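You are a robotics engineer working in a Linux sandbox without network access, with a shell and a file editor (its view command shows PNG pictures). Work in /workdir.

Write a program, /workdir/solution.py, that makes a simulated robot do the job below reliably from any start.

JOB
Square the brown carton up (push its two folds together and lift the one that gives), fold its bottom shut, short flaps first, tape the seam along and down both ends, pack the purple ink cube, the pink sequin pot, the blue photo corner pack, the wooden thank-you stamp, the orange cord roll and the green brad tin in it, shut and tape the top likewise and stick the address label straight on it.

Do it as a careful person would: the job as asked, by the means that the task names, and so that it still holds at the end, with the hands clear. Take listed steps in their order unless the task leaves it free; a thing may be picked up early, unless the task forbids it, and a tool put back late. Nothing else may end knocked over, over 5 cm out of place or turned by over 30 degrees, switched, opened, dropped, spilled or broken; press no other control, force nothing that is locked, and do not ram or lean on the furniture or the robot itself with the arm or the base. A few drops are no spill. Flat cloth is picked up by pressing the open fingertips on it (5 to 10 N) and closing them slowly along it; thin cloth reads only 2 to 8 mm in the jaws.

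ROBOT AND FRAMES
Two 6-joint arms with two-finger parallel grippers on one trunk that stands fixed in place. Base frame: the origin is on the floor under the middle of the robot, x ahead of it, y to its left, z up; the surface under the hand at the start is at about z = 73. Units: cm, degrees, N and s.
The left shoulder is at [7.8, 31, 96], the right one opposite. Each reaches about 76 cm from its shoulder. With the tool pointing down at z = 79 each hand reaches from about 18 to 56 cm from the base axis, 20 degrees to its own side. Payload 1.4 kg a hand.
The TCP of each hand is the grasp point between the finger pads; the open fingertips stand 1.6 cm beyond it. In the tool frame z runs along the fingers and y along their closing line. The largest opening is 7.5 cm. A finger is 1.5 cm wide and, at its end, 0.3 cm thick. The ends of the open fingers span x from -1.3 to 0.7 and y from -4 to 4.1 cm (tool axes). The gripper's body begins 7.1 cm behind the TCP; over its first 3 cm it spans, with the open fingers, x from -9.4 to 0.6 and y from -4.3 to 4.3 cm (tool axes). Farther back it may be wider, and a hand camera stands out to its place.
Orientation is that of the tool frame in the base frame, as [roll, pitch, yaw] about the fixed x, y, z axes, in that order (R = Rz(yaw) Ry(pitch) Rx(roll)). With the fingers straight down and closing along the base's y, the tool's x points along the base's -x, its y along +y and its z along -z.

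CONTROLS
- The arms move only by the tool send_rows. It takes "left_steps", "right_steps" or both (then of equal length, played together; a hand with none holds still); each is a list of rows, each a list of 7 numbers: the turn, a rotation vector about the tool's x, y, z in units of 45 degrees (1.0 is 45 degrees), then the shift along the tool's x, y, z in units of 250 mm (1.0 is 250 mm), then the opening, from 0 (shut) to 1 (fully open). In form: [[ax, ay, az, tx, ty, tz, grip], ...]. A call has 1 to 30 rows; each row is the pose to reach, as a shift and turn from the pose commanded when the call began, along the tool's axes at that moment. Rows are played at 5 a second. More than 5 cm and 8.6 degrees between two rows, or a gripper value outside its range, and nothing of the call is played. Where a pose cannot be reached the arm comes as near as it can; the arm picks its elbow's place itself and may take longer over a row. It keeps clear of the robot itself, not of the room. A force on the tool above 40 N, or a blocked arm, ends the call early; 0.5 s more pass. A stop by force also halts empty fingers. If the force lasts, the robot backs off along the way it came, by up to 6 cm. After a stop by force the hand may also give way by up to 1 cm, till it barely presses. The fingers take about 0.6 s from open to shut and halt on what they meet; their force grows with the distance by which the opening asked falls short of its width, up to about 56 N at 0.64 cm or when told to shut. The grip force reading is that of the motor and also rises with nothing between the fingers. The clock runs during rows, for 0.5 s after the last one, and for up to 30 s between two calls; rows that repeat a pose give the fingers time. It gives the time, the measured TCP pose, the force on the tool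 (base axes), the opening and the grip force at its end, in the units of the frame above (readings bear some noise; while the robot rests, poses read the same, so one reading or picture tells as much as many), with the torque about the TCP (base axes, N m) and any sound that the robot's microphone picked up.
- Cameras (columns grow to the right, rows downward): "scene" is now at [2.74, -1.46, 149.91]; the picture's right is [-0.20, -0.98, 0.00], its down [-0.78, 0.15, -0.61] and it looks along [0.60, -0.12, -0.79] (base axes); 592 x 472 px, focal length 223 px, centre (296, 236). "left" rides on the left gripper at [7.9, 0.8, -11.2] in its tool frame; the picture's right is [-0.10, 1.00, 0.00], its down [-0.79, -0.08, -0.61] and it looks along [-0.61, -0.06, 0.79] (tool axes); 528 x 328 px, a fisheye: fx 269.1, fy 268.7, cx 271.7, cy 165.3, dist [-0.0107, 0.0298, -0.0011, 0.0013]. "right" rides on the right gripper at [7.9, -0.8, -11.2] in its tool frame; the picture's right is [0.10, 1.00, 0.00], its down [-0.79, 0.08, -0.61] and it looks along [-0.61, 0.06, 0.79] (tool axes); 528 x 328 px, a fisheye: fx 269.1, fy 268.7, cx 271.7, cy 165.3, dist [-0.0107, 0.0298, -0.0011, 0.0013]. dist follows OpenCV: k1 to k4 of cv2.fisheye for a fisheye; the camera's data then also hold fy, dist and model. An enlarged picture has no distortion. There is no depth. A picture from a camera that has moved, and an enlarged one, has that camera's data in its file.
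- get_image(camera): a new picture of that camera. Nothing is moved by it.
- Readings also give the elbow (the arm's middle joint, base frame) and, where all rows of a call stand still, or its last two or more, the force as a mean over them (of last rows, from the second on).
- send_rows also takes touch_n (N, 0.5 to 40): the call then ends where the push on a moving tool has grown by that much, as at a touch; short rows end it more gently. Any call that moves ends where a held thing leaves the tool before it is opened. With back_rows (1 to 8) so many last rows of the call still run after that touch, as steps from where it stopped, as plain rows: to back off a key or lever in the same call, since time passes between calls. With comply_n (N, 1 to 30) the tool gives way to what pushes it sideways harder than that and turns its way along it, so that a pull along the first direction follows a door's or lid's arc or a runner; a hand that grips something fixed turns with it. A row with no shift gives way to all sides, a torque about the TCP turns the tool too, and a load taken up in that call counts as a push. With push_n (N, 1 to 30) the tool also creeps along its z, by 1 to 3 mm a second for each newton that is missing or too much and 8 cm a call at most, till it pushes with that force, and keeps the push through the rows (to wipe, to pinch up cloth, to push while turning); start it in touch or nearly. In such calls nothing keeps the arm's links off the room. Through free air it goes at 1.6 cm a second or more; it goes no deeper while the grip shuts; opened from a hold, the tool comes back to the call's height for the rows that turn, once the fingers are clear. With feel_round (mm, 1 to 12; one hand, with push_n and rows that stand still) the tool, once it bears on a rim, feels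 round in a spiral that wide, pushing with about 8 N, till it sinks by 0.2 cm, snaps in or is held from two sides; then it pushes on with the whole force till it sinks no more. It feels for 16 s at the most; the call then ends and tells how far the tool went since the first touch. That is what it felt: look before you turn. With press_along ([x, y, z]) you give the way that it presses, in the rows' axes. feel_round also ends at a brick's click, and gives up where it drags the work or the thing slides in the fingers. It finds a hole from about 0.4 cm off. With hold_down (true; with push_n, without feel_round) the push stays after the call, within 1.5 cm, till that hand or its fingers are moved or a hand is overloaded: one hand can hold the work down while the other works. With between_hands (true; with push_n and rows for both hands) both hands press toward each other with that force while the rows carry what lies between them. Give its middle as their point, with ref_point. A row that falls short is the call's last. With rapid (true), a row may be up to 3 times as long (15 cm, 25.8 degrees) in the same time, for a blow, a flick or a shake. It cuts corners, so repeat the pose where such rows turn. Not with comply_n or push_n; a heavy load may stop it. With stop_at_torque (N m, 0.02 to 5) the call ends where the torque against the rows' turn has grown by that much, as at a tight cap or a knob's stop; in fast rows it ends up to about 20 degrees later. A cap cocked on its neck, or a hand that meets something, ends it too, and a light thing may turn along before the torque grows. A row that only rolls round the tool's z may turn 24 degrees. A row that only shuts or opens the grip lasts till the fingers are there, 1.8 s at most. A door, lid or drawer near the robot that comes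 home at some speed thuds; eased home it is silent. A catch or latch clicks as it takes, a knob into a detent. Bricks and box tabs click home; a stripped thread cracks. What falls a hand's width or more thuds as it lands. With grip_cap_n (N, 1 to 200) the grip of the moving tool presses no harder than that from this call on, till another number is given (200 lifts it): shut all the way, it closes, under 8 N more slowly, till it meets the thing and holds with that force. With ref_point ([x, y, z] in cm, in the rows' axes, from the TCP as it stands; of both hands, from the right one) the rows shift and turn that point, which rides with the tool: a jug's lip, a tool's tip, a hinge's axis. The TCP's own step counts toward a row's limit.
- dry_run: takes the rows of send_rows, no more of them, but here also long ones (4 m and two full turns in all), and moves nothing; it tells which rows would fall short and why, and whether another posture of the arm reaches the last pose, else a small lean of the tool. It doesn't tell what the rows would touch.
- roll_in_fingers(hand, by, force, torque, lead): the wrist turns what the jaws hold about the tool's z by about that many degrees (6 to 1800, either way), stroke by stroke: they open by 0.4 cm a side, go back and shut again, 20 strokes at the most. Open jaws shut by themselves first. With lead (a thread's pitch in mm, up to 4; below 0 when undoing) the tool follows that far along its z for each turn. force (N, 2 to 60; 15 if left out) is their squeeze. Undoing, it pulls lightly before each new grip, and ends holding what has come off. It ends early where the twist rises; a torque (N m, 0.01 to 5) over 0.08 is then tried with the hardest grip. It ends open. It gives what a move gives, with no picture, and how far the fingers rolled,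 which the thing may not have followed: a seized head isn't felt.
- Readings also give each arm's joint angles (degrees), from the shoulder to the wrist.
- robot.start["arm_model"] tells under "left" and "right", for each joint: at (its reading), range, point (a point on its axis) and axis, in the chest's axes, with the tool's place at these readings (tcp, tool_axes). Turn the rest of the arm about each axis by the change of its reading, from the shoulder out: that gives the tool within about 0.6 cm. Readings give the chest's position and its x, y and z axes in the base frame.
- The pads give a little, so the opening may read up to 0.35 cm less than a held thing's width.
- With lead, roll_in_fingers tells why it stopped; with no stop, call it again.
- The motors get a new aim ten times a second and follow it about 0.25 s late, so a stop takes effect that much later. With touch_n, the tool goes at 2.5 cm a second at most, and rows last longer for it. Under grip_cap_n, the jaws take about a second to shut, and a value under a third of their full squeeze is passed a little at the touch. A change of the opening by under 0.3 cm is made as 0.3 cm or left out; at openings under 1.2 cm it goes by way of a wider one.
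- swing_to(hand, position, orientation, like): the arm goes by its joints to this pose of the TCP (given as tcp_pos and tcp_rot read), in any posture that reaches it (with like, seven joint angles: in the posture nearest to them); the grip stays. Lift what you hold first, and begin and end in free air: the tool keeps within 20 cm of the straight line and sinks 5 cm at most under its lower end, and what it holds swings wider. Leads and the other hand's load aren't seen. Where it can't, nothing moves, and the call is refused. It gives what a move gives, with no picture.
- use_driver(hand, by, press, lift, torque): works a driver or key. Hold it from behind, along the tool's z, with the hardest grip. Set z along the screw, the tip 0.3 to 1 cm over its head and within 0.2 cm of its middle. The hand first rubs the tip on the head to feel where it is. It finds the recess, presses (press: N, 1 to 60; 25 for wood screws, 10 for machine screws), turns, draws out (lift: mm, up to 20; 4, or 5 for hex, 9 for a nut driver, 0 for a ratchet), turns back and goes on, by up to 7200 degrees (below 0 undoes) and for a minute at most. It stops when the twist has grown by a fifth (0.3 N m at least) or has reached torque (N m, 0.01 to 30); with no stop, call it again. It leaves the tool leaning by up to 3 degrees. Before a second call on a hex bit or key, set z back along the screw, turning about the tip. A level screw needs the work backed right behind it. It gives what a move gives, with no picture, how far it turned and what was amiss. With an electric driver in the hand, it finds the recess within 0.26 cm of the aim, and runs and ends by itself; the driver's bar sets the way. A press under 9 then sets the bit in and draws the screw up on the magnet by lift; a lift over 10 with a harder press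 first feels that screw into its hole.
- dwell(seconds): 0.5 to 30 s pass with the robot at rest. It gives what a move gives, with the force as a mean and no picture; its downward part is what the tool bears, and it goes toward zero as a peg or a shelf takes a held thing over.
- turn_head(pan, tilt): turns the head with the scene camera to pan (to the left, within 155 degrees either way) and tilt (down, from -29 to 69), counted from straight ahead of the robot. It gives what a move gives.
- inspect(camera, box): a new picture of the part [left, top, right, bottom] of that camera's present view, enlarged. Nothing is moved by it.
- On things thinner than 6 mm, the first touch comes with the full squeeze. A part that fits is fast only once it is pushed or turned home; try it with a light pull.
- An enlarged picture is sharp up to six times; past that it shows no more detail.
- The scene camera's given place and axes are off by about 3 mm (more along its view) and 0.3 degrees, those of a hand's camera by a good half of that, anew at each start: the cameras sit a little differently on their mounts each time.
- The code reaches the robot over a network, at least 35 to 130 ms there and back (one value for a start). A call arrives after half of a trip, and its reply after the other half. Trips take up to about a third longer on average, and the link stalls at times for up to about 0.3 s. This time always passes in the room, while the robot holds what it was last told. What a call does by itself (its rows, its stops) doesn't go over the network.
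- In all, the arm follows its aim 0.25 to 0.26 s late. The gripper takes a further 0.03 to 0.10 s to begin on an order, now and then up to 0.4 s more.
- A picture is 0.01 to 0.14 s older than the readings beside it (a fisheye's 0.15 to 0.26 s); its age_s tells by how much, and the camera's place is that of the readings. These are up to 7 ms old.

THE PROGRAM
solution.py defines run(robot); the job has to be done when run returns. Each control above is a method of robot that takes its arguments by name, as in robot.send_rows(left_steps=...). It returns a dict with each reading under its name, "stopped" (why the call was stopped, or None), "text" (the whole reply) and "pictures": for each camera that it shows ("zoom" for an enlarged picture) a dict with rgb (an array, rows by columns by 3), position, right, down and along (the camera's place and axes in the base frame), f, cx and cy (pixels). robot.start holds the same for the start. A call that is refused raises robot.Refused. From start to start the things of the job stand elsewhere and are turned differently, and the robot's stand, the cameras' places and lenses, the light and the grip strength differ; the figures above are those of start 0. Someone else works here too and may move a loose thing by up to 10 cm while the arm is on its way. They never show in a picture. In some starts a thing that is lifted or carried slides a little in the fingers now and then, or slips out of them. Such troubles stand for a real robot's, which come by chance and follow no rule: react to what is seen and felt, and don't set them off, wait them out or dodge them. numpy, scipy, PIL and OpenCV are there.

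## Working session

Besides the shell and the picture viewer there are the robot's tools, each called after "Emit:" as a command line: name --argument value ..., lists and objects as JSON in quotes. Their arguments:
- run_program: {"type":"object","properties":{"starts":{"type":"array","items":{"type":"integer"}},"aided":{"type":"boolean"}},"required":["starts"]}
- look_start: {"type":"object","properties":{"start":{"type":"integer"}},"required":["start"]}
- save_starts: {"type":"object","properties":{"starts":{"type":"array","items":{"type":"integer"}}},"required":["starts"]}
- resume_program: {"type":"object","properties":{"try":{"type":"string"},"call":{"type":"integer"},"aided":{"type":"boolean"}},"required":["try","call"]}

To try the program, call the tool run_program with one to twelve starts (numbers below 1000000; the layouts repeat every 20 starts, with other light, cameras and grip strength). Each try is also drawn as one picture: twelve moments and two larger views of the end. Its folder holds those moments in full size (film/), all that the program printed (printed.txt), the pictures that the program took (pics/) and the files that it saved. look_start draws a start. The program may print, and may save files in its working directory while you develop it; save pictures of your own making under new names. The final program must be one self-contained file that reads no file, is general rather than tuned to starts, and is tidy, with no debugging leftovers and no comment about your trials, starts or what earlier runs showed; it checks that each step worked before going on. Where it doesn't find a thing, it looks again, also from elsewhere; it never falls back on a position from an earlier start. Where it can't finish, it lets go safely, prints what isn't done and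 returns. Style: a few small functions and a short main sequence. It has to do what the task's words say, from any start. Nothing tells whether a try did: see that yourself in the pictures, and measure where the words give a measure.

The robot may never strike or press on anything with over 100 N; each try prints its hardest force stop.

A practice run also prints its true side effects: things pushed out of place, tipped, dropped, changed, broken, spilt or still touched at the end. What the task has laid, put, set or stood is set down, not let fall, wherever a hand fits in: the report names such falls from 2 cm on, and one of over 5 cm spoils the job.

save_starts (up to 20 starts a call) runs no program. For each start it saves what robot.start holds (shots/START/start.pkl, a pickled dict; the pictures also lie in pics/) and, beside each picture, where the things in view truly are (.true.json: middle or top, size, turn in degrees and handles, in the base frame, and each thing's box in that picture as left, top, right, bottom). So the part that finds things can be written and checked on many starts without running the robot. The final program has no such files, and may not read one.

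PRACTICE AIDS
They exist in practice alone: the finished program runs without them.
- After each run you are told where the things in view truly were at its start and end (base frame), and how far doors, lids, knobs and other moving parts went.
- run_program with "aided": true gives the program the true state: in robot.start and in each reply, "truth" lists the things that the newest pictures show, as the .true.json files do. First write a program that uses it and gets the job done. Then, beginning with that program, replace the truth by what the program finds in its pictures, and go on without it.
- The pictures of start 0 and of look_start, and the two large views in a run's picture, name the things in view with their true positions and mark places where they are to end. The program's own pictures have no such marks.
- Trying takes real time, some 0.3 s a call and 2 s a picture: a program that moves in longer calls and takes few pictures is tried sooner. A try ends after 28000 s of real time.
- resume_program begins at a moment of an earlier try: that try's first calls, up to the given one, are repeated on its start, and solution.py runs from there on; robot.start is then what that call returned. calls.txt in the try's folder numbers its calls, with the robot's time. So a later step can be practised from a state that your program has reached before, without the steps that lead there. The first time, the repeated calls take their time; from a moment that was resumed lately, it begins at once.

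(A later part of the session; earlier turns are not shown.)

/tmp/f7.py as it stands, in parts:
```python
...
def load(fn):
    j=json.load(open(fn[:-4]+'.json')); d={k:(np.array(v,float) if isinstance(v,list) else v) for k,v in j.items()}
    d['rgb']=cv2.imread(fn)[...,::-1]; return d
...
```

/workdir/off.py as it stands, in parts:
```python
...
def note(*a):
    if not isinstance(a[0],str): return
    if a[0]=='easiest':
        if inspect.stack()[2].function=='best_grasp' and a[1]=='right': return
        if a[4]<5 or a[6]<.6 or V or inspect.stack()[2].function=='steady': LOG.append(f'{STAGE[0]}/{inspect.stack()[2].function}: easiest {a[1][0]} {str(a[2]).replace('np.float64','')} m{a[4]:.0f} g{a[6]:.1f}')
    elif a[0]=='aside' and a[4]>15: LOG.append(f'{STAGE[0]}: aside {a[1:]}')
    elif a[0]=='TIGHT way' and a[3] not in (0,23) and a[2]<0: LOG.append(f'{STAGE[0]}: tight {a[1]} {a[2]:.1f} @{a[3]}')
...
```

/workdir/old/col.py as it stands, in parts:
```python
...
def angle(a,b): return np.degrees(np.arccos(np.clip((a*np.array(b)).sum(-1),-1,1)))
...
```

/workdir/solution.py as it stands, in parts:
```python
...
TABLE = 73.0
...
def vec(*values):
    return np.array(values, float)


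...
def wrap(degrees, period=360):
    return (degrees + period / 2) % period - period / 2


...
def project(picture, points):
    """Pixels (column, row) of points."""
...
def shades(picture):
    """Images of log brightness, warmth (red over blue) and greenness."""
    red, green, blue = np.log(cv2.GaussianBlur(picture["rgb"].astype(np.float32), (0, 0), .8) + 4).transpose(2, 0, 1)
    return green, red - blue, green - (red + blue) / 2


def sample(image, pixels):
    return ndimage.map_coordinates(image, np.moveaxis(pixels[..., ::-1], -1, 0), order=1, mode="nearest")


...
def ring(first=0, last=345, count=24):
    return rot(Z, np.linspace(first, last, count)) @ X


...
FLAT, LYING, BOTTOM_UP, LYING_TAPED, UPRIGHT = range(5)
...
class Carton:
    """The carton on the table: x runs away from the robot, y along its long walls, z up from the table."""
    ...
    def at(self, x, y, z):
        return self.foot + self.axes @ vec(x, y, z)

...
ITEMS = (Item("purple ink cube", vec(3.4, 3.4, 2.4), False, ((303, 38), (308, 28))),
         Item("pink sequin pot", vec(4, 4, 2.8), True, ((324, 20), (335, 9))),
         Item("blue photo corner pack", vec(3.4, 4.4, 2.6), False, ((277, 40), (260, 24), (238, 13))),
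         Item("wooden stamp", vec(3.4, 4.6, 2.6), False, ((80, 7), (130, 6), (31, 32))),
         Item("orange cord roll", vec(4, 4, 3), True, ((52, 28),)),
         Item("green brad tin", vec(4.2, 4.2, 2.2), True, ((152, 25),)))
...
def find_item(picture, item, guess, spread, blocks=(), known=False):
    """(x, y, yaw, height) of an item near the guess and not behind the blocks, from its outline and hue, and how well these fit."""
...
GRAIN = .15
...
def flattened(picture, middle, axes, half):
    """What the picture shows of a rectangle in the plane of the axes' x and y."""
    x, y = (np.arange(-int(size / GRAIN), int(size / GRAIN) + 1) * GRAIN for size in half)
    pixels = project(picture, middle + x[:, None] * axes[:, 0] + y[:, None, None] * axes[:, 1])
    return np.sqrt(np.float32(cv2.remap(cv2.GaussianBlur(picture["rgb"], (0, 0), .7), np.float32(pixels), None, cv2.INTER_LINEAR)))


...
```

```bash
cd /workdir; cat job.py; cat mk.sh; cat build.py; cat head.txt
```

```text
from box import *


# ---------------------------------------------------------------- squaring the carton up

TIP = vec(-.25, 0, 1.6)
CORNER = vec(.5, 0, 1.6)
PAD = vec(.5, -3.75, 1.6)
FOLD_TIPS = {"left": CORNER, "right": PAD}


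def placed(point, axes, at):
    """The tool pose that puts the tool's point `at` on this point."""
    return point - axes @ at, axes


def fold(angle, inward=0.0):
    """Where the right fold is, from the middle of the lowest wall, when the walls stand at this angle."""
    return vec(0, -LONG / 2 - (WIDE - inward) * cos(angle), CARD + (WIDE - inward) * sin(angle))


def left_of_fold(carton, x=0, lean=35, pitch=30):
    return [placed(carton.at(x, y, 0), tool(carton.yaw, -lean, pitch), CORNER) for y in (12.3, 11)]


def stand_tips(job, goals):
    """Stand the fingertips on the table in these poses (position, axes, grip); the heights that they read there."""
    arms = job.arms
    for hand, (p, axes, grip) in goals.items():
        job.travel(hand, (p + 6 * Z, axes), grip)
    job.confirm()
    arms.play({hand: [(p + 1.3 * Z, axes)] for hand, (p, axes, _) in goals.items()}, 2)
    arms.settle({hand: (p + .9 * Z, axes) for hand, (p, axes, _) in goals.items()}, .25)
    return {hand: arms.touch_down(hand, FOLD_TIPS[hand]) for hand in goals}


def make_room(job):
    """Push the flat carton to the right, if the left hand cannot lean beside it."""
    arms, carton, blocks = job.arms, job.carton, job.room.blocks()

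    def poses(lean, pitch, roll):
        return [placed(carton.at(0, y, z), tool(carton.yaw, -lean, pitch, roll), TIP) for y, z in ((12.4 + roll / 130, 0), (4, 0), (4, 4))]

    if hardship("left", [left_of_fold(carton)], 0, blocks, room=2)[0] > 0:
        start, end, _ = poses(*easiest("left", ((-8, 0, 8, 16), range(10, 61, 4), (0, 90)), poses, 0, blocks,
                                       lambda lean, pitch, roll: abs(lean - 8) + pitch / 5 + roll / 9))
        stand_tips(job, {"left": (*start, 0)})
        for by in (.65 * Z, end[0] - start[0], 4 * Z):
            arms.shift(1, left=by)
        job.locate(Carton(*carton.at(0, -7.3, 0)[:2], carton.yaw, FLAT))


def take_folds(job):
    """Stand a fingertip beside each fold of the flat carton; the heights that they read on the table."""
    carton, blocks = job.carton, job.room.blocks()

    def left(*slant):
        return left_of_fold(carton, *slant)

    def right(x, lean, pitch):
        axes = tool(carton.yaw, lean, pitch)
        poses = [placed(carton.at(x, 0, 0) + carton.axes @ shift, axes, PAD) for shift in (-27.2 * Y, fold(14), fold(90), fold(145))]
        return poses + [braced("right", *poses[1], (19 * carton.axes @ Y, PAD))]

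    places = 0, -2, 2, -3.5, 3.5
    first = easiest("left", (places, (35, 28), (20, 30, 40)), left, 0, blocks, lambda x, lean, pitch: abs(x) * 2 - lean + abs(pitch - 30) / 5)
    second = easiest("right", (places, (20, 16, 12), (20, 30, 40, 50)), right, 1, blocks, lambda x, lean, pitch: abs(x) * 2 - lean * 2 + pitch / 3)
    return stand_tips(job, {"left": (*left(*first)[0], 0), "right": (*right(*second)[0], 1)})


def meet_folds(job, heights):
    """Bring the fingertips against the folds at these heights; the right hand's pose at the touch."""
    arms, along = job.arms, job.carton.axes @ Y

    def errors():
        return {hand: np.clip(heights[hand] - arms.point(hand, at)[2], -.5, 1) * Z for hand, at in FOLD_TIPS.items()}

    def lag():
        p, axes = arms.aim["right"]
        return (p + axes @ PAD - arms.point("right", PAD)) @ along

    for _ in range(3):
        arms.shift(**errors())
    arms.shift(.5, left=-1.3 * along, right=.4 * along + errors()["right"])
    arms.shift(left=errors()["left"] - .5 * Z, right=.7 * errors()["right"])
    free = lag()
    for _ in range(10):
        arms.shift(right=.4 * along + .7 * errors()["right"] * (lag() - free < .25))
        note("meet", lag() - free, arms.point("right", PAD)[2] - heights["right"], arms.force("right"), arms.force("left"))
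        if lag() - free > .6:
            return arms.aim["right"][0] - (lag() - free) * along, arms.aim["right"][1]
    raise Failed("the fingers do not meet the folds")


def moved_with(pose, old, new):
    """A hand's pose after it has gone along with the carton from an old place to a new one."""
    turn = new.axes @ old.axes.T
    return new.foot + turn @ (pose[0] - old.foot), turn @ pose[1]


def pushing(carton, touch, angle, force):
    """The right hand's pose that pushes on its fold when the walls stand at this angle; touch is that pose less fold(angle)."""
    return braced("right", touch[0] + carton.axes @ fold(angle), touch[1], (force * carton.axes @ Y, PAD))


def pop_open(job, touch, rest):
    """Push the folds together while lifting the right one, from the angle at which the walls rest."""
    arms, carton, along, more = job.arms, job.carton, job.carton.axes @ Y, 0
    for rise in (2, 5, 8, 8, 8, 11, 14, 17, *range(23, 63 - int(rest), 6), 62 - rest):
        angle = rest + rise
        p, axes = pushing(carton, touch, angle, np.interp(angle, (2, 6, 11, 17, 35, 55), (2, 7, 19, 19, 10, 6)))
        arms.play({"right": [(p + more * np.interp(angle, (20, 60), (1, .3)) * along, axes)]}, 1.5, 3)
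        lack = np.interp(angle, (4, 10, 18, 35, 55), (0, 14, 13, 7, 4)) + arms.force("right") @ along
        more = min(more + np.clip(lack / 8, 0, .6), 3)
        note(angle, wall_angle(), "more", float(more), arms.force("right") @ carton.axes, arms.force("left") @ carton.axes, arms.point("right", PAD)[2])
    span = np.linalg.norm(arms.point("right", PAD) - arms.point("left", CORNER))
    note("span", span)
    if span > 34.5:
        arms.play({"right": [pushing(carton, touch, angle, force) for angle, force in ((40, 2), (20, 3), (rest + 6, 3), (rest + 4, -1))]}, 1.5, 3)
        raise Failed("the carton does not open")


def carry_open(job, touch, goal):
    """Take the half open carton to the goal between the fingertips, raising its walls to past upright."""
    arms, start = job.arms, job.carton
    arms.shift(1.5, left=2 * Z)
    foot, paths = arms.aim["left"], {"left": [], "right": []}
    for share in np.linspace(0, 1, 11)[1:]:
        place = start.toward(goal, min(1, share * 1.25))
        paths["left"].append(moved_with((foot[0] + share * Z, foot[1]), start, place))
        paths["right"].append(pushing(place, moved_with((touch[0] - .3 * share * Z, touch[1]), start, place), 64 + 34 * share, 6))
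    arms.play(paths, 1.5, 3)
    show(arms, "98", "right", at=PAD); state()
    for _ in range(4):
        if arms.force("right")[2] < 5:
            arms.shift(right=-.25 * Z)
    show(arms, "press", "right", at=PAD); state()
    arms.shift(left=arms.aim["left"][1] @ vec(0, 0, -8) + 6 * Z)
    job.carton = goal
    job.park("left")


def lean_over(job, start, end):
    """With a fingertip bearing on the top of the lying carton, lean its walls from start to end and let them back."""
    arms, carton, step = job.arms, job.carton, 4.5
    axes, lowest = arms.aim["right"][1], arms.point("right", PAD)[2] - WIDE * (sin(start) - sin(end))
    way_back = []
    for angle in np.arange(start, end + 3 * step, step):
        wall = carton.axes @ vec(0, -cos(angle), sin(angle))
        way_back.insert(0, (arms.aim["right"][0] + wall * (1 + abs(end - angle) / 40), axes))
        easing = np.clip((arms.force("right") @ wall - 7) / 25, -.2, .5)
        arms.shift(right=carton.axes @ (fold(angle + step) - fold(angle)) + easing * wall)
        note("lean", angle + step, wall_angle(), arms.force("right"), arms.point("right", PAD)[2] - lowest)
        if arms.point("right", PAD)[2] < lowest + .35 or angle > 115 and np.linalg.norm(arms.force("right")) > 12:
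            break
    arms.call("dwell", seconds=30)
    state()
    arms.play({"right": way_back + [(way_back[-1][0] + 4 * Z, axes)]}, 1.5)


def square_up(job, goal):
    """Open the flat carton into a tube, and bend its creases so far that they spring back to square."""
    make_room(job)
    rest = job.carton.skew + 2 if job.carton.skew > 5 else 2
    floor = take_folds(job)
    rise = WIDE * (sin(rest) - sin(2)) + (1, .85, 1.15)[job.tries % 3]
    p, axes = meet_folds(job, {"left": floor["left"] + .2, "right": floor["right"] + rise})
    touch = p - job.carton.axes @ fold(rest), axes
    pop_open(job, touch, rest)
    carry_open(job, touch, goal)
    lean_over(job, 95, 134)


# ---------------------------------------------------------------- turning the carton over

HEEL = vec(-1, 0, 1.6)
MIDDLE = {BOTTOM_UP: FLAP + HIGH / 2, LYING_TAPED: CARD + WIDE / 2, UPRIGHT: (CARD + HIGH) / 2}
SQUEEZE = 9.0


def cone(spread, swing):
    """A tool that points to the right, but for a spread toward ahead (swing 0) or down (swing 90)."""
    slant = vec(cos(swing), 0, -sin(swing))
    z, x = sin(spread) * slant - cos(spread) * Y, cos(spread) * slant + sin(spread) * Y
    return np.column_stack([x, np.cross(z, x), z])


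def stand_up(job, goal):
    """Pinch the upper flap of the carton's open end, lift it, and roll the carton onto its other end as goal."""
    arms, carton, blocks = job.arms, job.carton, job.room.blocks()
    height, depth = 1.5 * CARD + WIDE, MIDDLE[goal.stance] + HIGH / 2
    first = carton.at(-HIGH / 2, 0, height)
    rolling = [goal.at(*(rot(Y, tilt) @ vec(-depth, 0, height) - (WIDE / 2 + CARD) * X)) for tilt in (65, 72, 78, 84, 90)]
    top = TABLE + np.hypot(depth, height) + 1.3
    hinges = [first]
    for t, rise in ((.15, .4), (.3, .75), (.5, 1), (.75, 1), (1, .9)):
        hinges.append((first + (rolling[0] - first) * t) * (1, 1, 0) + Z * (first[2] + (top - first[2]) * rise))
    hinges += rolling
    yaws = np.interp(range(11), (0, 5), (carton.yaw, goal.yaw))

    def poses(spread, swing, y):
        swings = np.interp(range(11), (0, 2, 5, 6, 10), (swing, swing + 5, 76, 77, 86))
        path = [placed(hinge + rot(Z, yaw) @ (rot(Y, angle) @ vec(-4.3, y, 0)), rot(Z, yaw) @ cone(spread, angle), TIP)
                for hinge, yaw, angle in zip(hinges, yaws, swings)]
        edge, slant = carton.at(-HIGH / 2 - FLAP, y, height + .7), carton.axes @ rot(Y, swing) @ X
        return [placed(edge + deep * slant, path[0][1], TIP) for deep in (-3, 3.2)] + path

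    path = poses(*easiest("left", ((40, 50, 60, 70), (20, 28, 36), (0, 2.5, 5)), poses, .8, blocks,
                          lambda spread, swing, y: abs(spread - 50) / 5 + swing / 2 + y))
    job.travel("left", path[0], .8)
    arms.settle({"left": path[0]}, .3)
    sag = arms.aim["left"][0] - path[0][0]
    path = [(p + sag, axes) for p, axes in path]
    arms.play({"left": path[1:2]}, 1.5)
    arms.play({"left": [(*path[1], .4), (*path[2], .1), (*path[2], 0), (*path[2], 0)]}, 1)
    note(arms.opening("left")); state()
    for part in (path[3:5], path[5:8], path[8:9], path[9:]):
        arms.play({"left": part}, 1.5, 4)
        note(arms.force("left")); state()
    p, axes = path[-1]
    arms.play({"left": [(p, axes, .5), (p + goal.axes @ vec(-.8, 0, .6), axes, .9),
                        (p + goal.axes @ vec(-1, 1, 1.2), axes, .9), (p + goal.axes @ vec(-.8, 4, 6), axes, .9)]}, 1.5)
    state()
    job.carton = goal


def quarter_turn(job, goal):
    """Take the taped carton between two fingertips, off its middle, so that it swings over as it is lifted."""
    arms, carton, blocks = job.arms, job.carton, job.room.blocks()
    spot = vec(-4.5, 0, -.2) if carton.stance == BOTTOM_UP else vec(-4, 0, -.2)
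    start, end = carton.at(*spot + MIDDLE[carton.stance] * Z), goal.at(*rot(Y, 90) @ spot + MIDDLE[goal.stance] * Z)
    top = TABLE + np.hypot(start[2] - TABLE, end[2] - TABLE) + 1.8
    way = [start, start + 1.5 * Z, start * (1, 1, 0) + (top - 2) * Z]
    way += [(start + (end - 5 * goal.axes @ X - start) * t) * (1, 1, 0) + top * Z for t in (.2, .6, 1)]
    way += [end + goal.axes @ vec(x, 0, z) for x, z in ((-3, top - 2 - end[2]), (-1, 2), (-.4, 1), (0, .4), (0, -.2))]
    frames = rot(Z, np.interp(range(len(way)), (2, 5), (carton.yaw, goal.yaw)))

    def holding(hand, depth, lean, pitch):
        return [placed(p + axes @ Y * SIDE[hand] * (LONG / 2 + CARD - depth), axes @ tool(0, -SIDE[hand] * lean, pitch),
                       CORNER if pitch > 0 else HEEL) for p, axes in zip(way, frames)]

    slants = {hand: easiest(hand, ((45, 50, 55, 65), (-25, -12, 12, 25, 38, 50, 55, 60)),
                            lambda *slant: holding(hand, 0, *slant) + holding(hand, -3, *slant)[::len(way) - 1],
                            0, blocks, lambda lean, pitch: abs(pitch) / 3 + abs(lean - 55) / 5) for hand in HANDS}

    def squeeze(depth, i, force):
        arms.play({hand: [braced(hand, *holding(hand, depth, *slants[hand])[i], (-SIDE[hand] * force * frames[i] @ Y, TIP))]
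                   for hand in HANDS}, 1, 3)
        note(round(depth, 1), arms.force("left"), arms.force("right"), *[(arms.point(h, TIP) - way[i]) @ frames[i] for h in HANDS], brief(), *extra(arms.reading))
        return (arms.force("left") - arms.force("right")) @ frames[i] @ Y / 2

    for hand in HANDS:
        job.travel(hand, holding(hand, -3, *slants[hand])[0], 0)
    squeeze(-1.5, 0, 0)
    for depth in np.arange(0, 2.1, .4):
        if squeeze(depth, 0, 2) > 3:
            break
    for i in (0, *range(len(way))):
        push = squeeze(depth, i, SQUEEZE)
        if push < 3 or i > 7 and (arms.force("left") + arms.force("right"))[2] > 7:
            break
        depth += np.clip((SQUEEZE - push) / 15, -.3, .3)
    squeeze(depth, i, 0)
    squeeze(-3, i, 0)
    job.carton = goal


def slide(job, goal):
    """Pinch a long flap, from above if it stands and from its end if it is ajar, and slide the carton to the goal."""
    arms, carton = job.arms, job.carton
    ajar = carton.flaps[0]
    places, grip = [carton.toward(goal, share) for share in (0, 0, .25, .5, .75, 1, 1)], .5 if ajar else .8

    def poses(side, lean, y, roll):
        flap = rot(Y, -side * ajar)
        pinch = vec(side * (WIDE + CARD) / 2, y, carton.rim) + flap @ Z * (5.6 if ajar else 4.5)
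        axes = flap @ tool(0, -lean, 0, roll)
        back = -5 * axes @ Z if ajar else 6 * Z
        return [placed(place.at(*pinch + out * back), place.axes @ axes, TIP) for place, out in zip(places, (1, 0, 0, 0, 0, 0, 1))]

    options = ((-1, 1), (55, 65, 75), (8.8,), (90, -90)) if ajar else ((-1,), (20, 30, 40, 50), (0, 3, 6), (90,))
    path = poses(*easiest("left", options, poses, grip, job.room.blocks(), lambda side, lean, y, roll: lean / 5 + y))
    job.travel("left", path[0], grip)
    job.confirm()
    arms.settle({"left": path[0]}, .3)
    sag = arms.aim["left"][0] - path[0][0]
    path = [(p + sag, axes) for p, axes in path]
    arms.play({"left": path[1:2]}, 1.5)
    arms.play({"left": [(*path[1], grip) for grip in (.4, .3, .15, 0, 0)]})
    note("pinch", arms.opening("left"), arms.force("left"), brief())
    arms.play({"left": path[2:-1]}, 1, 3)
    note("slid", arms.opening("left"), arms.force("left"), brief())
    arms.jaws(left=grip - .2)
    arms.play({"left": path[-1:]}, 1.5)
    job.carton = goal


# ---------------------------------------------------------------- shutting an end

def on_flap(hinge, outward, angle, radius):
    """A point on the outer face of a flap that is folded by this angle."""
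    return hinge + (CARD * cos(angle) - radius * sin(angle)) * outward + (radius * cos(angle) + CARD * sin(angle)) * Z


def fold_short_flaps(job, goal):
    """Fold both short flaps in as far as they go and hold them there, so that they spring back to level."""
    arms, carton, blocks = job.arms, job.carton, job.room.blocks()
    rim = carton.rim
    long_flaps = [carton.box((s * 7.7 - .2, -11, 0), (s * 7.7 + .2, 11, rim + FLAP)) for s in (1, -1)]

    def arc(hand, pitch, angles=(-18, 90, 135)):
        outward = SIDE[hand] * carton.axes @ Y
        axes = tool(carton.yaw, -30 * SIDE[hand], pitch, 90 * SIDE[hand])
        return [placed(on_flap(carton.at(0, SIDE[hand] * LONG / 2, rim - CARD), outward, angle, 5.6), axes, TIP) for angle in angles]

    pitch = {hand: easiest(hand, ((0, 4, 8, 12, 16),), lambda pitch: arc(hand, pitch), .6, blocks + long_flaps,
                           lambda pitch: pitch * 2, room=1)[0] for hand in HANDS}
    for hand in HANDS:
        job.travel(hand, arc(hand, pitch[hand], [-35])[0], .6)
    offsets = {hand: np.zeros(3) for hand in HANDS}
    for angle in (-20, -10, 0, 6, 12, 18, 24, 32, 40, 50, 60, 70, 80, 90, 100, 110, 118, 125, 130, 135, 140):
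        arms.track({hand: arc(hand, pitch[hand], [angle])[0] for hand in HANDS}, dict.fromkeys(HANDS, TIP), offsets)
        if angle < 45 or angle in (90, 140): note(angle, *[arms.force(h) @ carton.axes for h in HANDS], *[offsets[h] @ carton.axes for h in HANDS], flaps_now())
        if max(np.linalg.norm(arms.force(hand)) for hand in HANDS) > 14:
            if angle < 120:
                raise Failed("the short flaps do not fold")
            break
    arms.call("dwell", seconds=20)
    arms.play({hand: arc(hand, pitch[hand], range(120, 29, -15)) for hand in HANDS}, 2)
    arms.shift(left=3 * Z, right=3 * Z)
    job.carton = goal


def fold_long_flaps(job, goal):
    """Fold both long flaps down together under the fingers' sloping sides, so that the carton does not slide, and hold them a while."""
    arms, carton = job.arms, job.carton

    def pose(hand, angle, above, lean, pitch, roll):
        slope = min(26, 90 - angle)
        x = (WIDE + CARD) / 2 - FLAP * sin(angle) + 2.1 * cos(slope)
        z = carton.top + FLAP * cos(angle) - 2.1 * sin(slope) + above
        return placed(carton.at(SIDE[hand] * x, SIDE[hand] * 2, z), tool(carton.yaw, -SIDE[hand] * lean, pitch, roll + 180 * (hand == "left")), HEEL)

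    slants = {hand: easiest(hand, ((48, 52, 56), range(0, 13, 4), (-6, -12, -18, -24)),
                            lambda *slant: [pose(hand, angle, above, *slant) for angle, above in ((-10, 2), (90, 0))],
                            0, job.room.blocks(), lambda lean, pitch, roll: lean / 2 + 4 * pitch + abs(roll + 12)) for hand in HANDS}

    def poses(angle, above=0):
        return {hand: pose(hand, angle, above, *slants[hand]) for hand in HANDS}

    for hand, above in poses(-10, 2.5).items():
        job.travel(hand, above, 0)
    job.confirm()
    tips, offsets = dict.fromkeys(HANDS, HEEL), dict.fromkeys(HANDS, np.zeros(3))
    arms.track(poses(-10, 1.3), tips, offsets)
    for angle in (-10, -4, 1, 6, 11, 16, 21, 27, 34, 41, 47, 53, 60, 68, 76, 83, 88, 90):
        before = dict(offsets)
        arms.track(poses(angle), tips, offsets)
        for hand in HANDS * (angle > 55):
            flap = carton.axes @ vec(-SIDE[hand] * sin(angle), 0, cos(angle))
            excess = arms.force(hand) @ flap - np.interp(angle, (60, 90), (4, 2))
            outward = (offsets[hand] - before[hand]) @ flap
            offsets[hand] = offsets[hand] + flap * (min(max(outward, excess / 14), .5) - outward)
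        note(angle, *[arms.force(h) @ carton.axes for h in HANDS], *[(arms.point(h, HEEL) - poses(angle)[h][0] - poses(angle)[h][1] @ HEEL) @ carton.axes for h in HANDS], brief())
        if max(np.linalg.norm(arms.force(hand)) for hand in HANDS) > 25:
            if angle < 75:
                raise Failed("the long flaps do not fold")
            break
    arms.call("dwell", seconds=20)
    for way_back in ((80, .5), (62, 1), (40, 2)):
        arms.play({hand: [back] for hand, back in poses(*way_back).items()}, 1.5)
        note("back", arms.force("left"), arms.force("right"), brief())
    job.carton = goal
#!/bin/bash
cat core.py aid.py cam.py see.py box.py job.py tape.py items.py label.py cal.py main.py dj.py tdev.py "$@" | grep -v '^from \(base\|dev\|col\|core\|aid\|cam\|see\|job\|box\|tape\|items\|label\|cal\|main\|tdev\|dj\) import' > /workdir/solution.py; cd /workdir; python3 -c "import solution"
"""Make the tidy final program from the parts."""
import ast, re, sys
PARTS='core cam see box job tape items label cal main'.split()
DEV={'note','stage','state','show','check_rows','seen','seen_gun','keep','watch'}
def is_dev(n):
    if isinstance(n,ast.Expr) and isinstance(n.value,ast.Call) and isinstance(n.value.func,ast.Name) and n.value.func.id in DEV: return True
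    if isinstance(n,ast.If) and not n.orelse and all(is_dev(b) for b in n.body): return True
    if isinstance(n,ast.Assign) and 'LAST[' in ast.unparse(n.targets[0]): return True
    if isinstance(n,ast.ImportFrom) and n.module in PARTS: return True
    return False
out=[]
for p in PARTS:
    src=open(p+'.py').read(); lines=src.split('\n'); tree=ast.parse(src); drop=set(); kept=set()
    for n in ast.walk(tree):
        if isinstance(n,ast.stmt) and is_dev(n): drop|=set(range(n.lineno,n.end_lineno+1))
    out.append('\n'.join(l for i,l in enumerate(lines,1) if i not in drop).strip('\n'))
text=open('head.txt').read()+'\n\n\n'.join(out)+'\n'
ast.parse(text)
open(sys.argv[1] if len(sys.argv)>1 else 'solution.py','w').write(text)
bad=[l for l in text.split('\n') if re.search(r'\b(note|stage|state|show|brief|flaps_now|thing|extra|check_rows|seen|seen_gun|keep|watch|true_roller|wall_angle|open)\(|LAST|\bre\.|truth|;',re.sub(r'""".*"""|#.*|"[^"]*"','',l))]
print(len(text.split('\n')),'lines; suspicious:',bad)
"""Square a flat carton up, shut and tape its bottom, pack six items, shut and tape its top and stick a label on it.

Units are cm, degrees and N, in the robot's base frame. A pose is (position, axes), a block is a box to keep clear of.
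"""
```

```bash
cd /workdir; python3 /tmp/s4.py 2>&1 | head -120; ls runs/*/inside*.pkl | wc -l; grep -n "def \|^class " box.py core.py
```

```text
111_start72/inside461.pkl blue photo corner pack
    purple [array([-0.15,  0.12,  0.43]), array([-0.61, -0.47, -0.36]), array([-0.42, -0.19, -0.12])]
    pink s [array([0.54, 0.78, 0.87]), array([-0.33, -0.27, -0.17]), array([-0.29, -0.16, -0.08])]
111_start73/inside518.pkl wooden stamp
    purple [array([-0.39, -0.21,  0.04]), array([-0.44, -0.38, -0.24]), array([-0.39, -0.24, -0.06])]
    pink s [array([0.84, 1.16, 1.42]), array([-0.39, -0.3 , -0.23]), array([-0.28, -0.21, -0.09])]
    blue p [array([0.01, 0.25, 0.42]), array([-0.97, -0.6 , -0.27]), array([-0.07, -0.04,  0.  ])]
111_start73/inside530.pkl wooden stamp
    purple [array([-0.46, -0.3 ,  0.05]), array([-0.45, -0.39, -0.25]), array([-0.39, -0.26, -0.07])]
    pink s [array([0.68, 1.11, 1.4 ]), array([-0.38, -0.28, -0.22]), array([-0.28, -0.2 , -0.08])]
    blue p [array([0.02, 0.19, 0.4 ]), array([-0.92, -0.61, -0.26]), array([-0.06, -0.04, -0.01])]
111_start78/inside457.pkl blue photo corner pack
    purple [array([-0.29, -0.02,  0.2 ]), array([-0.55, -0.47, -0.35]), array([-0.38, -0.24, -0.11])]
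    pink s [array([0.94, 1.23, 1.31]), array([-0.37, -0.32, -0.21]), array([-0.34, -0.15, -0.05])]
111_start78/inside549.pkl green brad tin
    purple [array([-0.18, -0.01,  0.33]), array([-0.52, -0.44, -0.3 ]), array([-0.36, -0.25, -0.07])]
    pink s [array([0.96, 1.22, 1.32]), array([-0.33, -0.28, -0.18]), array([-0.33, -0.15, -0.05])]
    blue p [array([0.26, 0.41, 0.53]), array([-0.79, -0.6 , -0.31]), array([-0.06, -0.05, -0.01])]
    wooden [array([0.96, 1.02, 1.08]), array([-0.06, -0.05, -0.04]), array([0.04, 0.04, 0.04])]
    orange [array([-0.01,  0.16,  0.25]), array([0.47, 0.65, 0.69]), array([-0.06, -0.04, -0.03])]
111_start95/inside416.pkl pink sequin pot
    purple [array([-0.18,  0.3 ,  0.48]), array([-0.75, -0.64, -0.52]), array([-0.5 , -0.25, -0.09])]
111_start95/inside499.pkl wooden stamp
    purple [array([-0.11,  0.31,  0.53]), array([-0.63, -0.53, -0.43]), array([-0.44, -0.19, -0.05])]
    pink s [array([1.03, 1.09, 1.24]), array([-0.5 , -0.42, -0.38]), array([-0.33, -0.23, -0.09])]
    blue p [array([0.32, 0.48, 0.72]), array([-1.1 , -0.84, -0.54]), array([-0.09, -0.07, -0.03])]
111_start95/inside562.pkl wooden stamp
    purple [array([-0.02,  0.26,  0.58]), array([-0.68, -0.61, -0.46]), array([-0.5 , -0.26, -0.06])]
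    pink s [array([0.95, 1.14, 1.28]), array([-0.55, -0.47, -0.37]), array([-0.33, -0.23, -0.07])]
    blue p [array([0.39, 0.54, 0.74]), array([-1.15, -0.87, -0.46]), array([-0.06, -0.04, -0.01])]
8
box.py:11:class Carton:
box.py:14:    def __init__(self, x, y, yaw, stance, flaps=OPEN, skew=0.0):
box.py:20:    def folded(self, flaps):
box.py:23:    def toward(self, other, share):
box.py:26:    def off(self, other):
box.py:30:    def at(self, x, y, z):
box.py:33:    def box(self, low, high):
box.py:37:    def blocks(self):
box.py:46:def panels(stance, shapes):
box.py:65:def in_sight(eye, points, quads):
box.py:72:def find_carton(picture, guess, reach, table):
box.py:83:    def outline(shapes, chosen):
box.py:95:        def score(shapes, coarseness):
box.py:109:class Job:
box.py:112:    def __init__(self, robot):
box.py:115:    def look_round(self):
box.py:128:    def look_at_carton(self, guesses, reach):
box.py:132:    def locate(self, *guesses, reach=12):
box.py:145:    def confirm(self):
box.py:153:    def locate_gun(self):
box.py:162:    def blocks(self):
box.py:165:    def travel(self, hand, goal, grip):
box.py:168:    def park(self, *hands):
box.py:174:    def beside_tray(self, x, y, yaw, stance):
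box.py:184:    def lying_place(self):
box.py:189:    def middle_place(self, stance):
box.py:194:    def taping_place(self, stance):
box.py:198:    def packing_place(self):
core.py:16:class Failed(Exception):
core.py:22:def vec(*values):
core.py:26:def unit(v):
core.py:30:def rot(axis, degrees):
core.py:34:def turn_between(a, b):
core.py:38:def sin(degrees):
core.py:42:def cos(degrees):
core.py:46:def heading(v):
core.py:50:def wrap(degrees, period=360):
core.py:57:def tool(yaw=0, lean=0, pitch=0, roll=0):
core.py:72:def forward(hand, q, trim=None):
core.py:78:    def rising(angle):
core.py:95:def inverse(hand, p, axes, trim=None):
core.py:116:def retrimmed(hand, pose, old, new):
core.py:123:def braced(hand, p, axes, *loads):
core.py:131:def balls(hand, q, grip, extra=()):
core.py:143:def block(middle, half, axes=np.eye(3), rounding=0.0):
core.py:151:def arm_blocks(hand, poses, extra=(), spare=3.0):
core.py:157:def clearance(middles, radii, blocks):
core.py:166:def hardship(hand, paths, grip, blocks, extra=(), room=1.5):
core.py:175:def easiest(hand, options, poses, grip, blocks, cost=lambda *option: 0, extra=(), room=1.5):
core.py:184:def free_way(hand, start, goal, grip, blocks, extra, seed):
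core.py:205:class Arms:
core.py:208:    def __init__(self, robot):
core.py:214:    def call(self, name, **arguments):
core.py:223:    def read_pose(self, hand):
core.py:227:    def pose(self, hand):
core.py:230:    def point(self, hand, at):
core.py:234:    def force(self, hand):
core.py:237:    def opening(self, hand):
core.py:240:    def holds(self, hand):
core.py:243:    def heard(self, sound):
core.py:246:    def play(self, paths, step=3.0, turn=7.0, **options):
core.py:279:    def shift(self, step=3.0, **given):
core.py:283:    def jaws(self, **grips):
core.py:286:    def travel(self, hand, goal, grip, blocks):
core.py:299:    def settle(self, goals, tolerance=.12):
core.py:307:    def track(self, goals, at, offsets):
core.py:314:    def touch_down(self, hand, at, reach=3.0):
```

View /tmp/a.png

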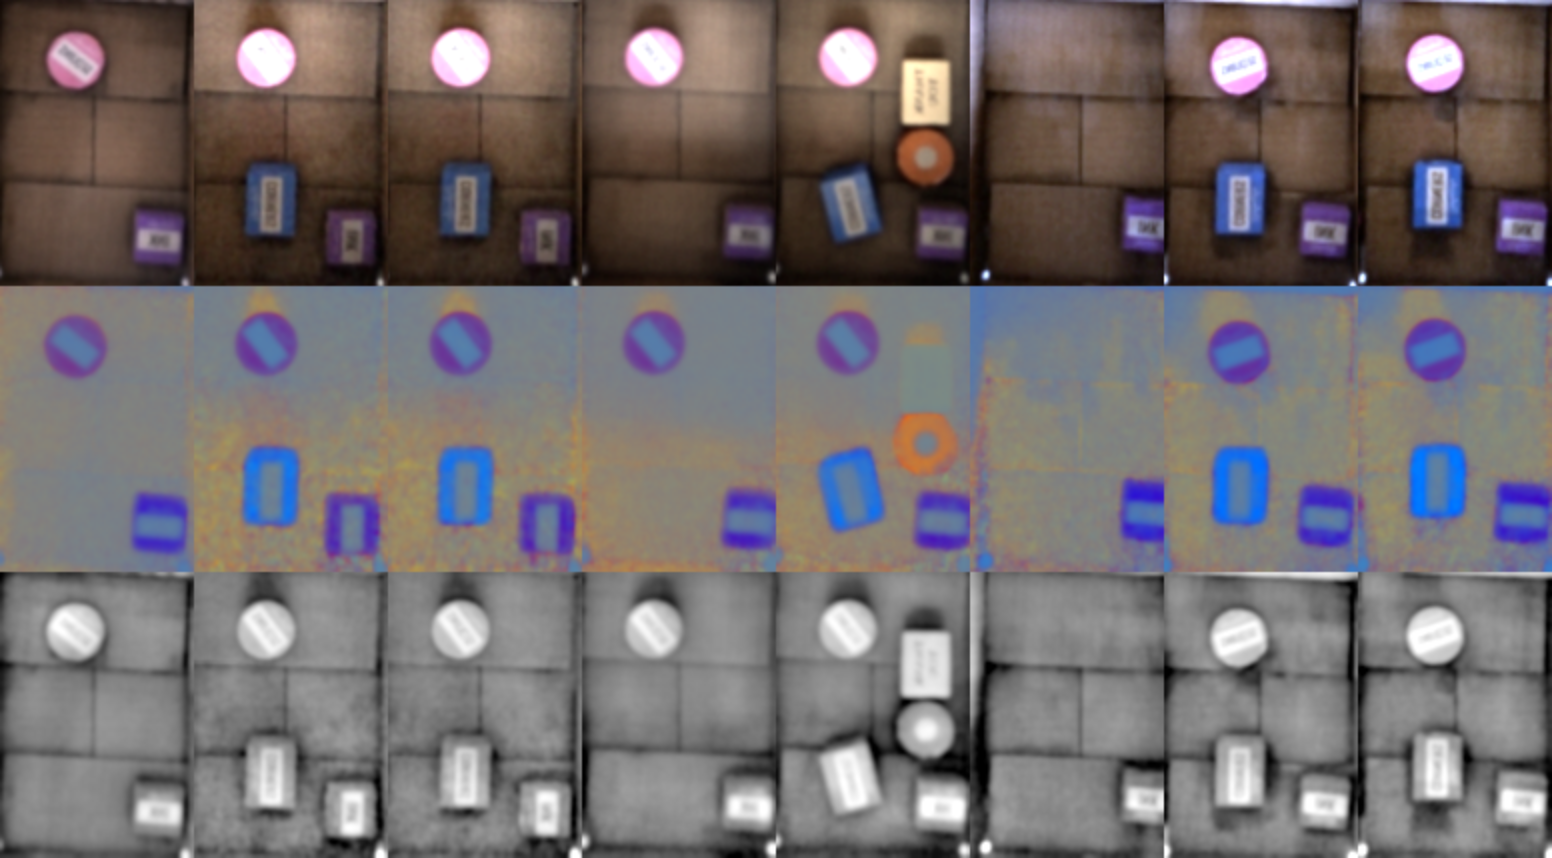

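```bash
cd /workdir; cat > /tmp/s5.py <<'E'
import pickle,sys,glob
sys.path.insert(0,'/workdir')
from solution import *
# hover pictures: shades of item rims
from collections import defaultdict
D=defaultdict(list)
for fn in sorted(glob.glob('/workdir/runs/111*/item*.pkl')):
    pic,name,mid,T=pickle.load(open(fn,'rb'))
    t=[v for k,v in T.items() if name.split()[0] in k]
    if not t: continue
    item=[i for i in ITEMS if i.name==name][0]
    p,fit=find_item(pic,item,mid,4,known=True) if 0 else (vec(*t[0]['centre'][:2],0,0),1)
    pts=vec(*p[:2],TABLE+.5+item.size[2])+np.concatenate([r*ring() for r in (.6,1,1.4)])
    S=np.array([sample(x,project(pic,pts)) for x in shades(pic)]).T
    k=np.argsort(-np.hypot(S[:,1],S[:,2]*2))[:25]
    D[name].append(np.median(S[k],0))
for k,v in D.items(): print(k,np.percentile(v,(10,50,90),axis=0).round(2).tolist())
for fn in sorted(glob.glob('/workdir/runs/1*/inside*.pkl')):
    pic,name,mid,T=pickle.load(open(fn,'rb')); print(fn[14:],name)
    c=Carton(*mid[:2],wrap(T['brown carton']['yaw']+90,180),UPRIGHT)
    floor=flattened(pic,c.at(0,0,2),c.axes,(7.2,10.7))**2
    S=shades(dict(rgb=floor)); print('  floor',[np.median(x).round(2) for x in S])
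    l,w,g=[x-ndimage.median_filter(x,55) for x in S]
    for item in ITEMS:
        t=[v for k,v in T.items() if item.name.split()[0] in k]
        if t and t[0]['centre'][1]<-12:
            q=(vec(*t[0]['centre'])-c.foot)@c.axes; px=(q[:2]+(7.2,10.7)+np.concatenate([r*ring()[:,:2] for r in (.6,1,1.4)]))/GRAIN
            V=np.array([sample(x,px) for x in (l,w,g)]).T; k=np.argsort(-np.hypot(V[:,1],V[:,2]*2))
            print('   ',item.name[:6],np.median(V[k[:25]],0).round(2),np.median(V[k[-15:]],0).round(2))
E
python3 /tmp/s5.py
```

```text
purple ink cube [[4.62, -0.47, -0.52], [4.79, -0.44, -0.49], [5.05, -0.23, -0.31]]
pink sequin pot [[5.01, -0.03, -0.37], [5.19, -0.0, -0.33], [5.35, 0.05, -0.13]]
blue photo corner pack [[4.67, -1.14, -0.08], [5.1, -0.82, -0.02], [5.3, -0.46, 0.04]]
wooden stamp [[4.54, -0.08, -0.41], [5.13, 0.15, -0.03], [5.36, 0.77, -0.01]]
orange cord roll [[4.68, 0.55, -0.12], [4.93, 0.69, -0.1], [5.11, 0.78, -0.08]]
green brad tin [[5.02, -0.34, 0.43], [5.23, -0.28, 0.57], [5.46, -0.17, 0.64]]
111_start72/inside461.pkl blue photo corner pack
  floor [np.float32(3.84), np.float32(0.33), np.float32(-0.02)]
    purple [ 0.17 -0.52 -0.33] [ 0.62 -0.21  0.  ]
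    pink s [ 0.64 -0.22 -0.26] [ 0.89 -0.35 -0.04]
111_start73/inside518.pkl wooden stamp
  floor [np.float32(3.78), np.float32(0.4), np.float32(-0.06)]
    purple [ 0.36 -0.45 -0.31] [ 0.96 -0.18  0.04]
    pink s [ 0.57 -0.19 -0.26] [ 0.91 -0.34 -0.04]
    blue p [ 0.52 -0.95 -0.06] [ 0.68 -0.34 -0.  ]
111_start73/inside530.pkl wooden stamp
  floor [np.float32(3.88), np.float32(0.39), np.float32(-0.06)]
    purple [ 0.38 -0.47 -0.27] [ 0.86 -0.2   0.03]
    pink s [ 0.56 -0.19 -0.28] [ 0.85 -0.32 -0.03]
    blue p [ 0.51 -0.91 -0.05] [ 0.66 -0.31  0.  ]
111_start78/inside457.pkl blue photo corner pack
  floor [np.float32(3.55), np.float32(0.28), np.float32(-0.06)]
    purple [ 0.4  -0.53 -0.29] [ 0.87 -0.25  0.  ]
    pink s [ 0.59 -0.17 -0.3 ] [ 0.85 -0.3  -0.05]
111_start78/inside549.pkl green brad tin
  floor [np.float32(3.48), np.float32(0.24), np.float32(-0.08)]
    purple [ 0.63 -0.5  -0.24] [ 0.97 -0.22  0.01]
    pink s [ 0.68 -0.18 -0.28] [ 0.96 -0.3  -0.05]
    blue p [ 0.8  -0.79 -0.03] [ 0.91 -0.38  0.  ]
    wooden [ 0.81 -0.01  0.04] [ 0.7  -0.01  0.03]
    orange [ 0.34  0.57 -0.02] [ 0.8   0.01 -0.02]
111_start95/inside416.pkl pink sequin pot
  floor [np.float32(3.29), np.float32(0.73), np.float32(-0.02)]
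    purple [ 0.02 -0.68 -0.46] [ 0.58 -0.25  0.04]
111_start95/inside499.pkl wooden stamp
  floor [np.float32(3.3), np.float32(0.67), np.float32(-0.04)]
    purple [ 0.19 -0.58 -0.4 ] [ 0.66 -0.19  0.03]
    pink s [ 0.79 -0.31 -0.28] [ 0.96 -0.46 -0.04]
    blue p [ 0.43 -1.   -0.07] [ 0.69 -0.38 -0.01]
111_start95/inside562.pkl wooden stamp
  floor [np.float32(3.14), np.float32(0.7), np.float32(-0.04)]
    purple [ 0.26 -0.52 -0.44] [ 0.83 -0.13  0.04]
    pink s [ 0.83 -0.36 -0.28] [ 1.01 -0.5  -0.04]
    blue p [ 0.54 -0.99 -0.05] [ 0.75 -0.36 -0.  ]
```

View /tmp/b.png

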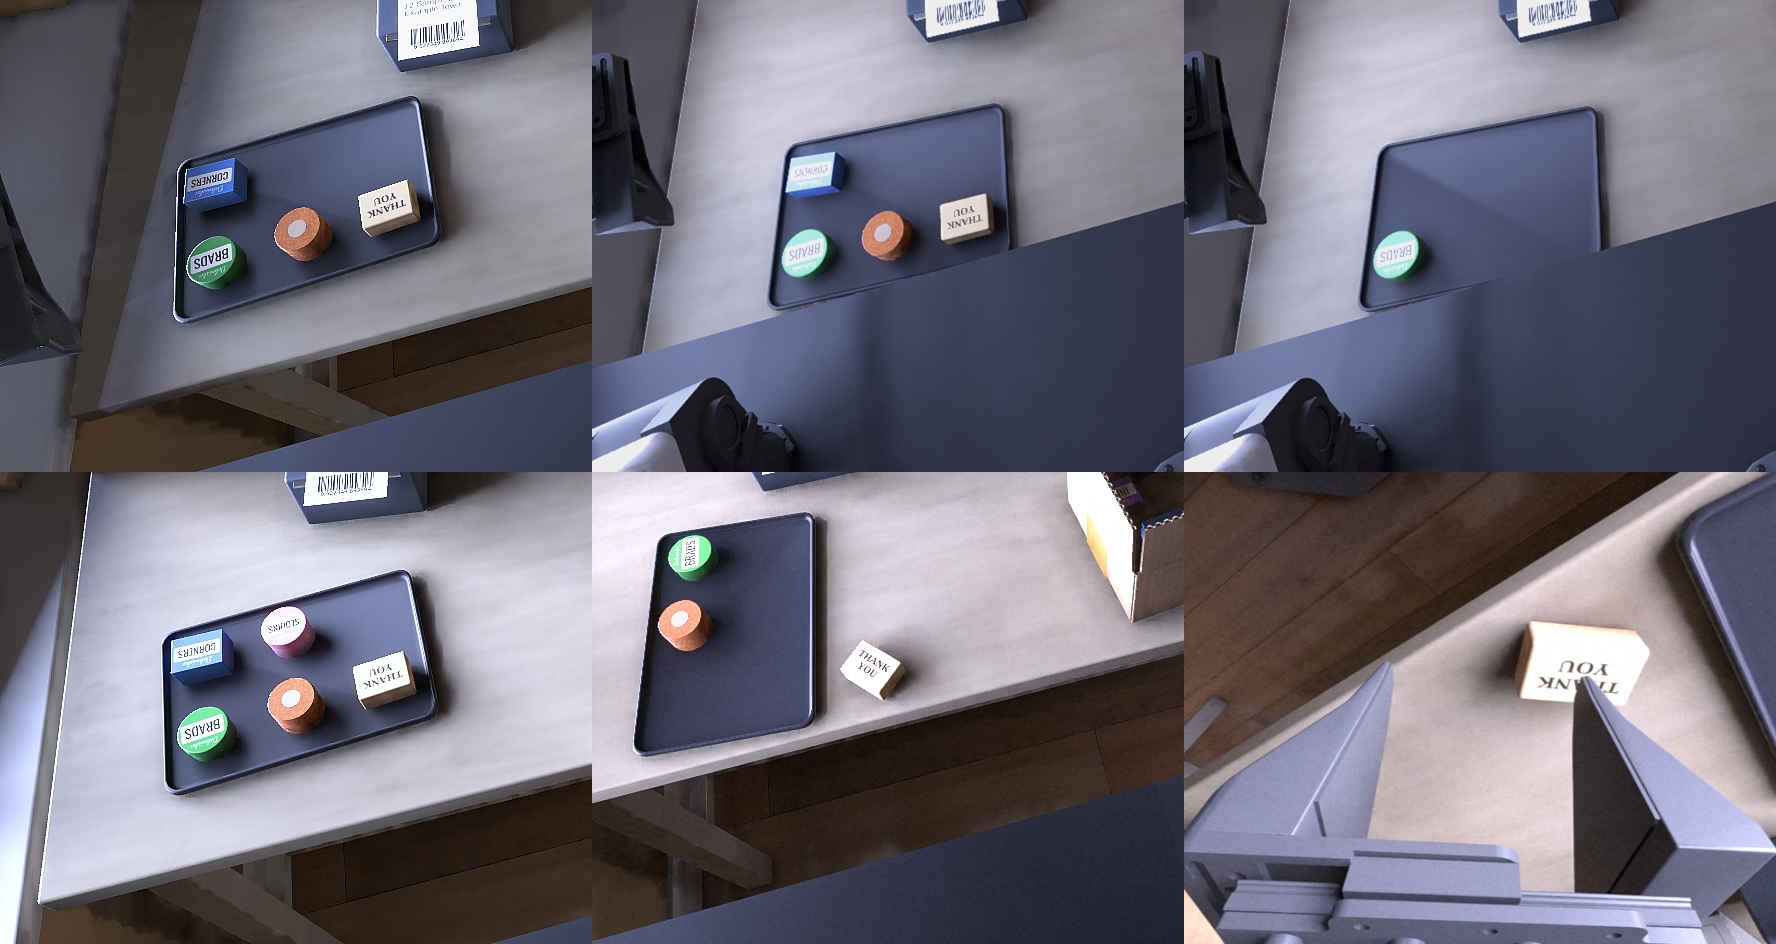

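```bash
cd /workdir; cat > /tmp/s6.py <<'E'
import pickle,sys,glob
sys.path.insert(0,'/workdir')
from solution import *
P=np.array([(-.05,.25,-.55,-.37),(1.05,.7,-.25,-.28),(.3,.55,-.9,-.05),(1,.8,0,.04),(.15,.35,.57,-.03),(.6,.55,-.6,.45),
   (0,0,0,0),(.6,.1,-.1,0),(-.5,-.2,.2,-.05),(.4,.7,-.25,0),(1.2,.9,-.35,-.04),(.3,0,-.4,0)])
ims=[]
for fn in sorted(glob.glob('/workdir/runs/1*/inside*.pkl')):
    pic,name,mid,T=pickle.load(open(fn,'rb'))
    c=Carton(*mid[:2],wrap(T['brown carton']['yaw']+90,180),UPRIGHT)
    floor=flattened(pic,c.at(0,0,2),c.axes,(7.2,10.7))**2
    l,w,g=shades(dict(rgb=floor))
    F=np.dstack([l-np.median(l),l-ndimage.median_filter(l,55),w-np.median(w),g-np.median(g)])
    k=np.linalg.norm((F[:,:,None]-P)*(1,1,2,4),axis=-1).argmin(-1)
    print(fn[14:],[round(ndimage.binary_opening(k==i).sum()*GRAIN**2,1) for i in range(6)],[int(any(i.name.split()[0] in k and v['centre'][1]<-12 for k,v in T.items())) for i in ITEMS])
E
python3 /tmp/s6.py | sed 's/np.float64//g'
cat > /tmp/s7.py <<'E'
import pickle,sys,glob
sys.path.insert(0,'/workdir')
from solution import *
from collections import defaultdict
D=defaultdict(list)
for d in sorted(glob.glob('/workdir/runs/111*')):
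    fn=sorted(glob.glob(d+'/head*.pkl'))[0]
    pic,name,mid,T=pickle.load(open(fn,'rb'))
    rgb = cv2.GaussianBlur(pic["rgb"].astype(np.float32), (0, 0), .8) / 255
    light, a, b = cv2.cvtColor(rgb, cv2.COLOR_RGB2LAB).transpose(2, 0, 1)
    colour = a + 1j * b
    grey = colour[(light > 25) & (np.abs(colour) < 14)]
    g=np.median(grey.real) + 1j * np.median(grey.imag)
    colour = colour - g
    row=[]
    for item in ITEMS:
        t=[v for k,v in T.items() if item.name.split()[0] in k]
        if not t: continue
        p,fit=find_item(pic,item,vec(*t[0]['centre']),1)
        pts=vec(*p[:2],TABLE+.3+item.size[2])+1.45*ring()
        c=sample(colour.real,project(pic,pts))+1j*sample(colour.imag,project(pic,pts))
        c=c[np.argsort(-abs(c))[:12]].mean()
        row.append(f'{item.name[:3]} {fit:.2f} ({np.degrees(np.angle(c))%360:3.0f},{abs(c):2.0f})')
    print(d[-2:],*row,np.round(g,1))
E
python3 /tmp/s7.py
```

```text
111_start72/inside461.pkl [(10.5), (7.4), (0.0), (0.0), (0.0), (0.0)] [1, 1, 0, 0, 0, 0]
111_start73/inside518.pkl [(9.8), (9.4), (12.0), (0.0), (0.0), (0.0)] [1, 1, 1, 0, 0, 0]
111_start73/inside530.pkl [(10.2), (9.5), (11.5), (0.0), (0.0), (0.0)] [1, 1, 1, 0, 0, 0]
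111_start78/inside457.pkl [(9.1), (8.9), (0.0), (0.0), (0.0), (0.0)] [1, 1, 0, 0, 0, 0]
111_start78/inside549.pkl [(9.4), (8.6), (11.5), (15.9), (11.4), (0.0)] [1, 1, 1, 1, 1, 0]
111_start95/inside416.pkl [(10.0), (0.0), (0.0), (0.0), (0.0), (0.0)] [1, 0, 0, 0, 0, 0]
111_start95/inside499.pkl [(11.9), (8.8), (14.7), (0.0), (0.0), (0.0)] [1, 1, 1, 0, 0, 0]
111_start95/inside562.pkl [(12.8), (8.3), (14.2), (0.0), (0.0), (0.0)] [1, 1, 1, 0, 0, 0]
60 pur 0.68 (305,55) pin 0.78 (326,32) blu 0.66 (284,56) woo 0.92 ( 89,10) ora 0.89 ( 52,37) gre 0.87 (150,44) (3.9-2.7j)
64 pur 0.87 (306,38) pin 0.68 (309, 8) blu 0.68 (260,32) woo 0.74 (164, 6) ora 0.85 ( 56,36) gre 0.94 (151,54) (6.2-1.7j)
67 pur 0.88 (306,39) pin 0.80 (343,15) blu 0.46 (268,23) woo 0.86 ( 96, 9) ora 0.88 ( 57,42) gre 0.61 (170,24) (3-7.8j)
68 pur 0.82 (305,35) pin 0.78 (328,14) blu 0.70 (255,24) woo 0.66 (136, 5) ora 0.79 ( 60,31) gre 0.92 (150,52) (3.2-5.1j)
69 pur 0.90 (305,65) pin 0.78 (324,32) blu 0.76 (274,46) woo 0.77 ( 99,10) ora 0.90 ( 53,40) gre 0.90 (151,49) (3.3-1.1j)Traceback (most recent call last):
  File "/tmp/s7.py", line 7, in <module>
    fn=sorted(glob.glob(d+'/head*.pkl'))[0]
       ~~~~~~~~~~~~~~~~~~~~~~~~~~~~~~~~~^^^
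IndexError: list index out of range
```

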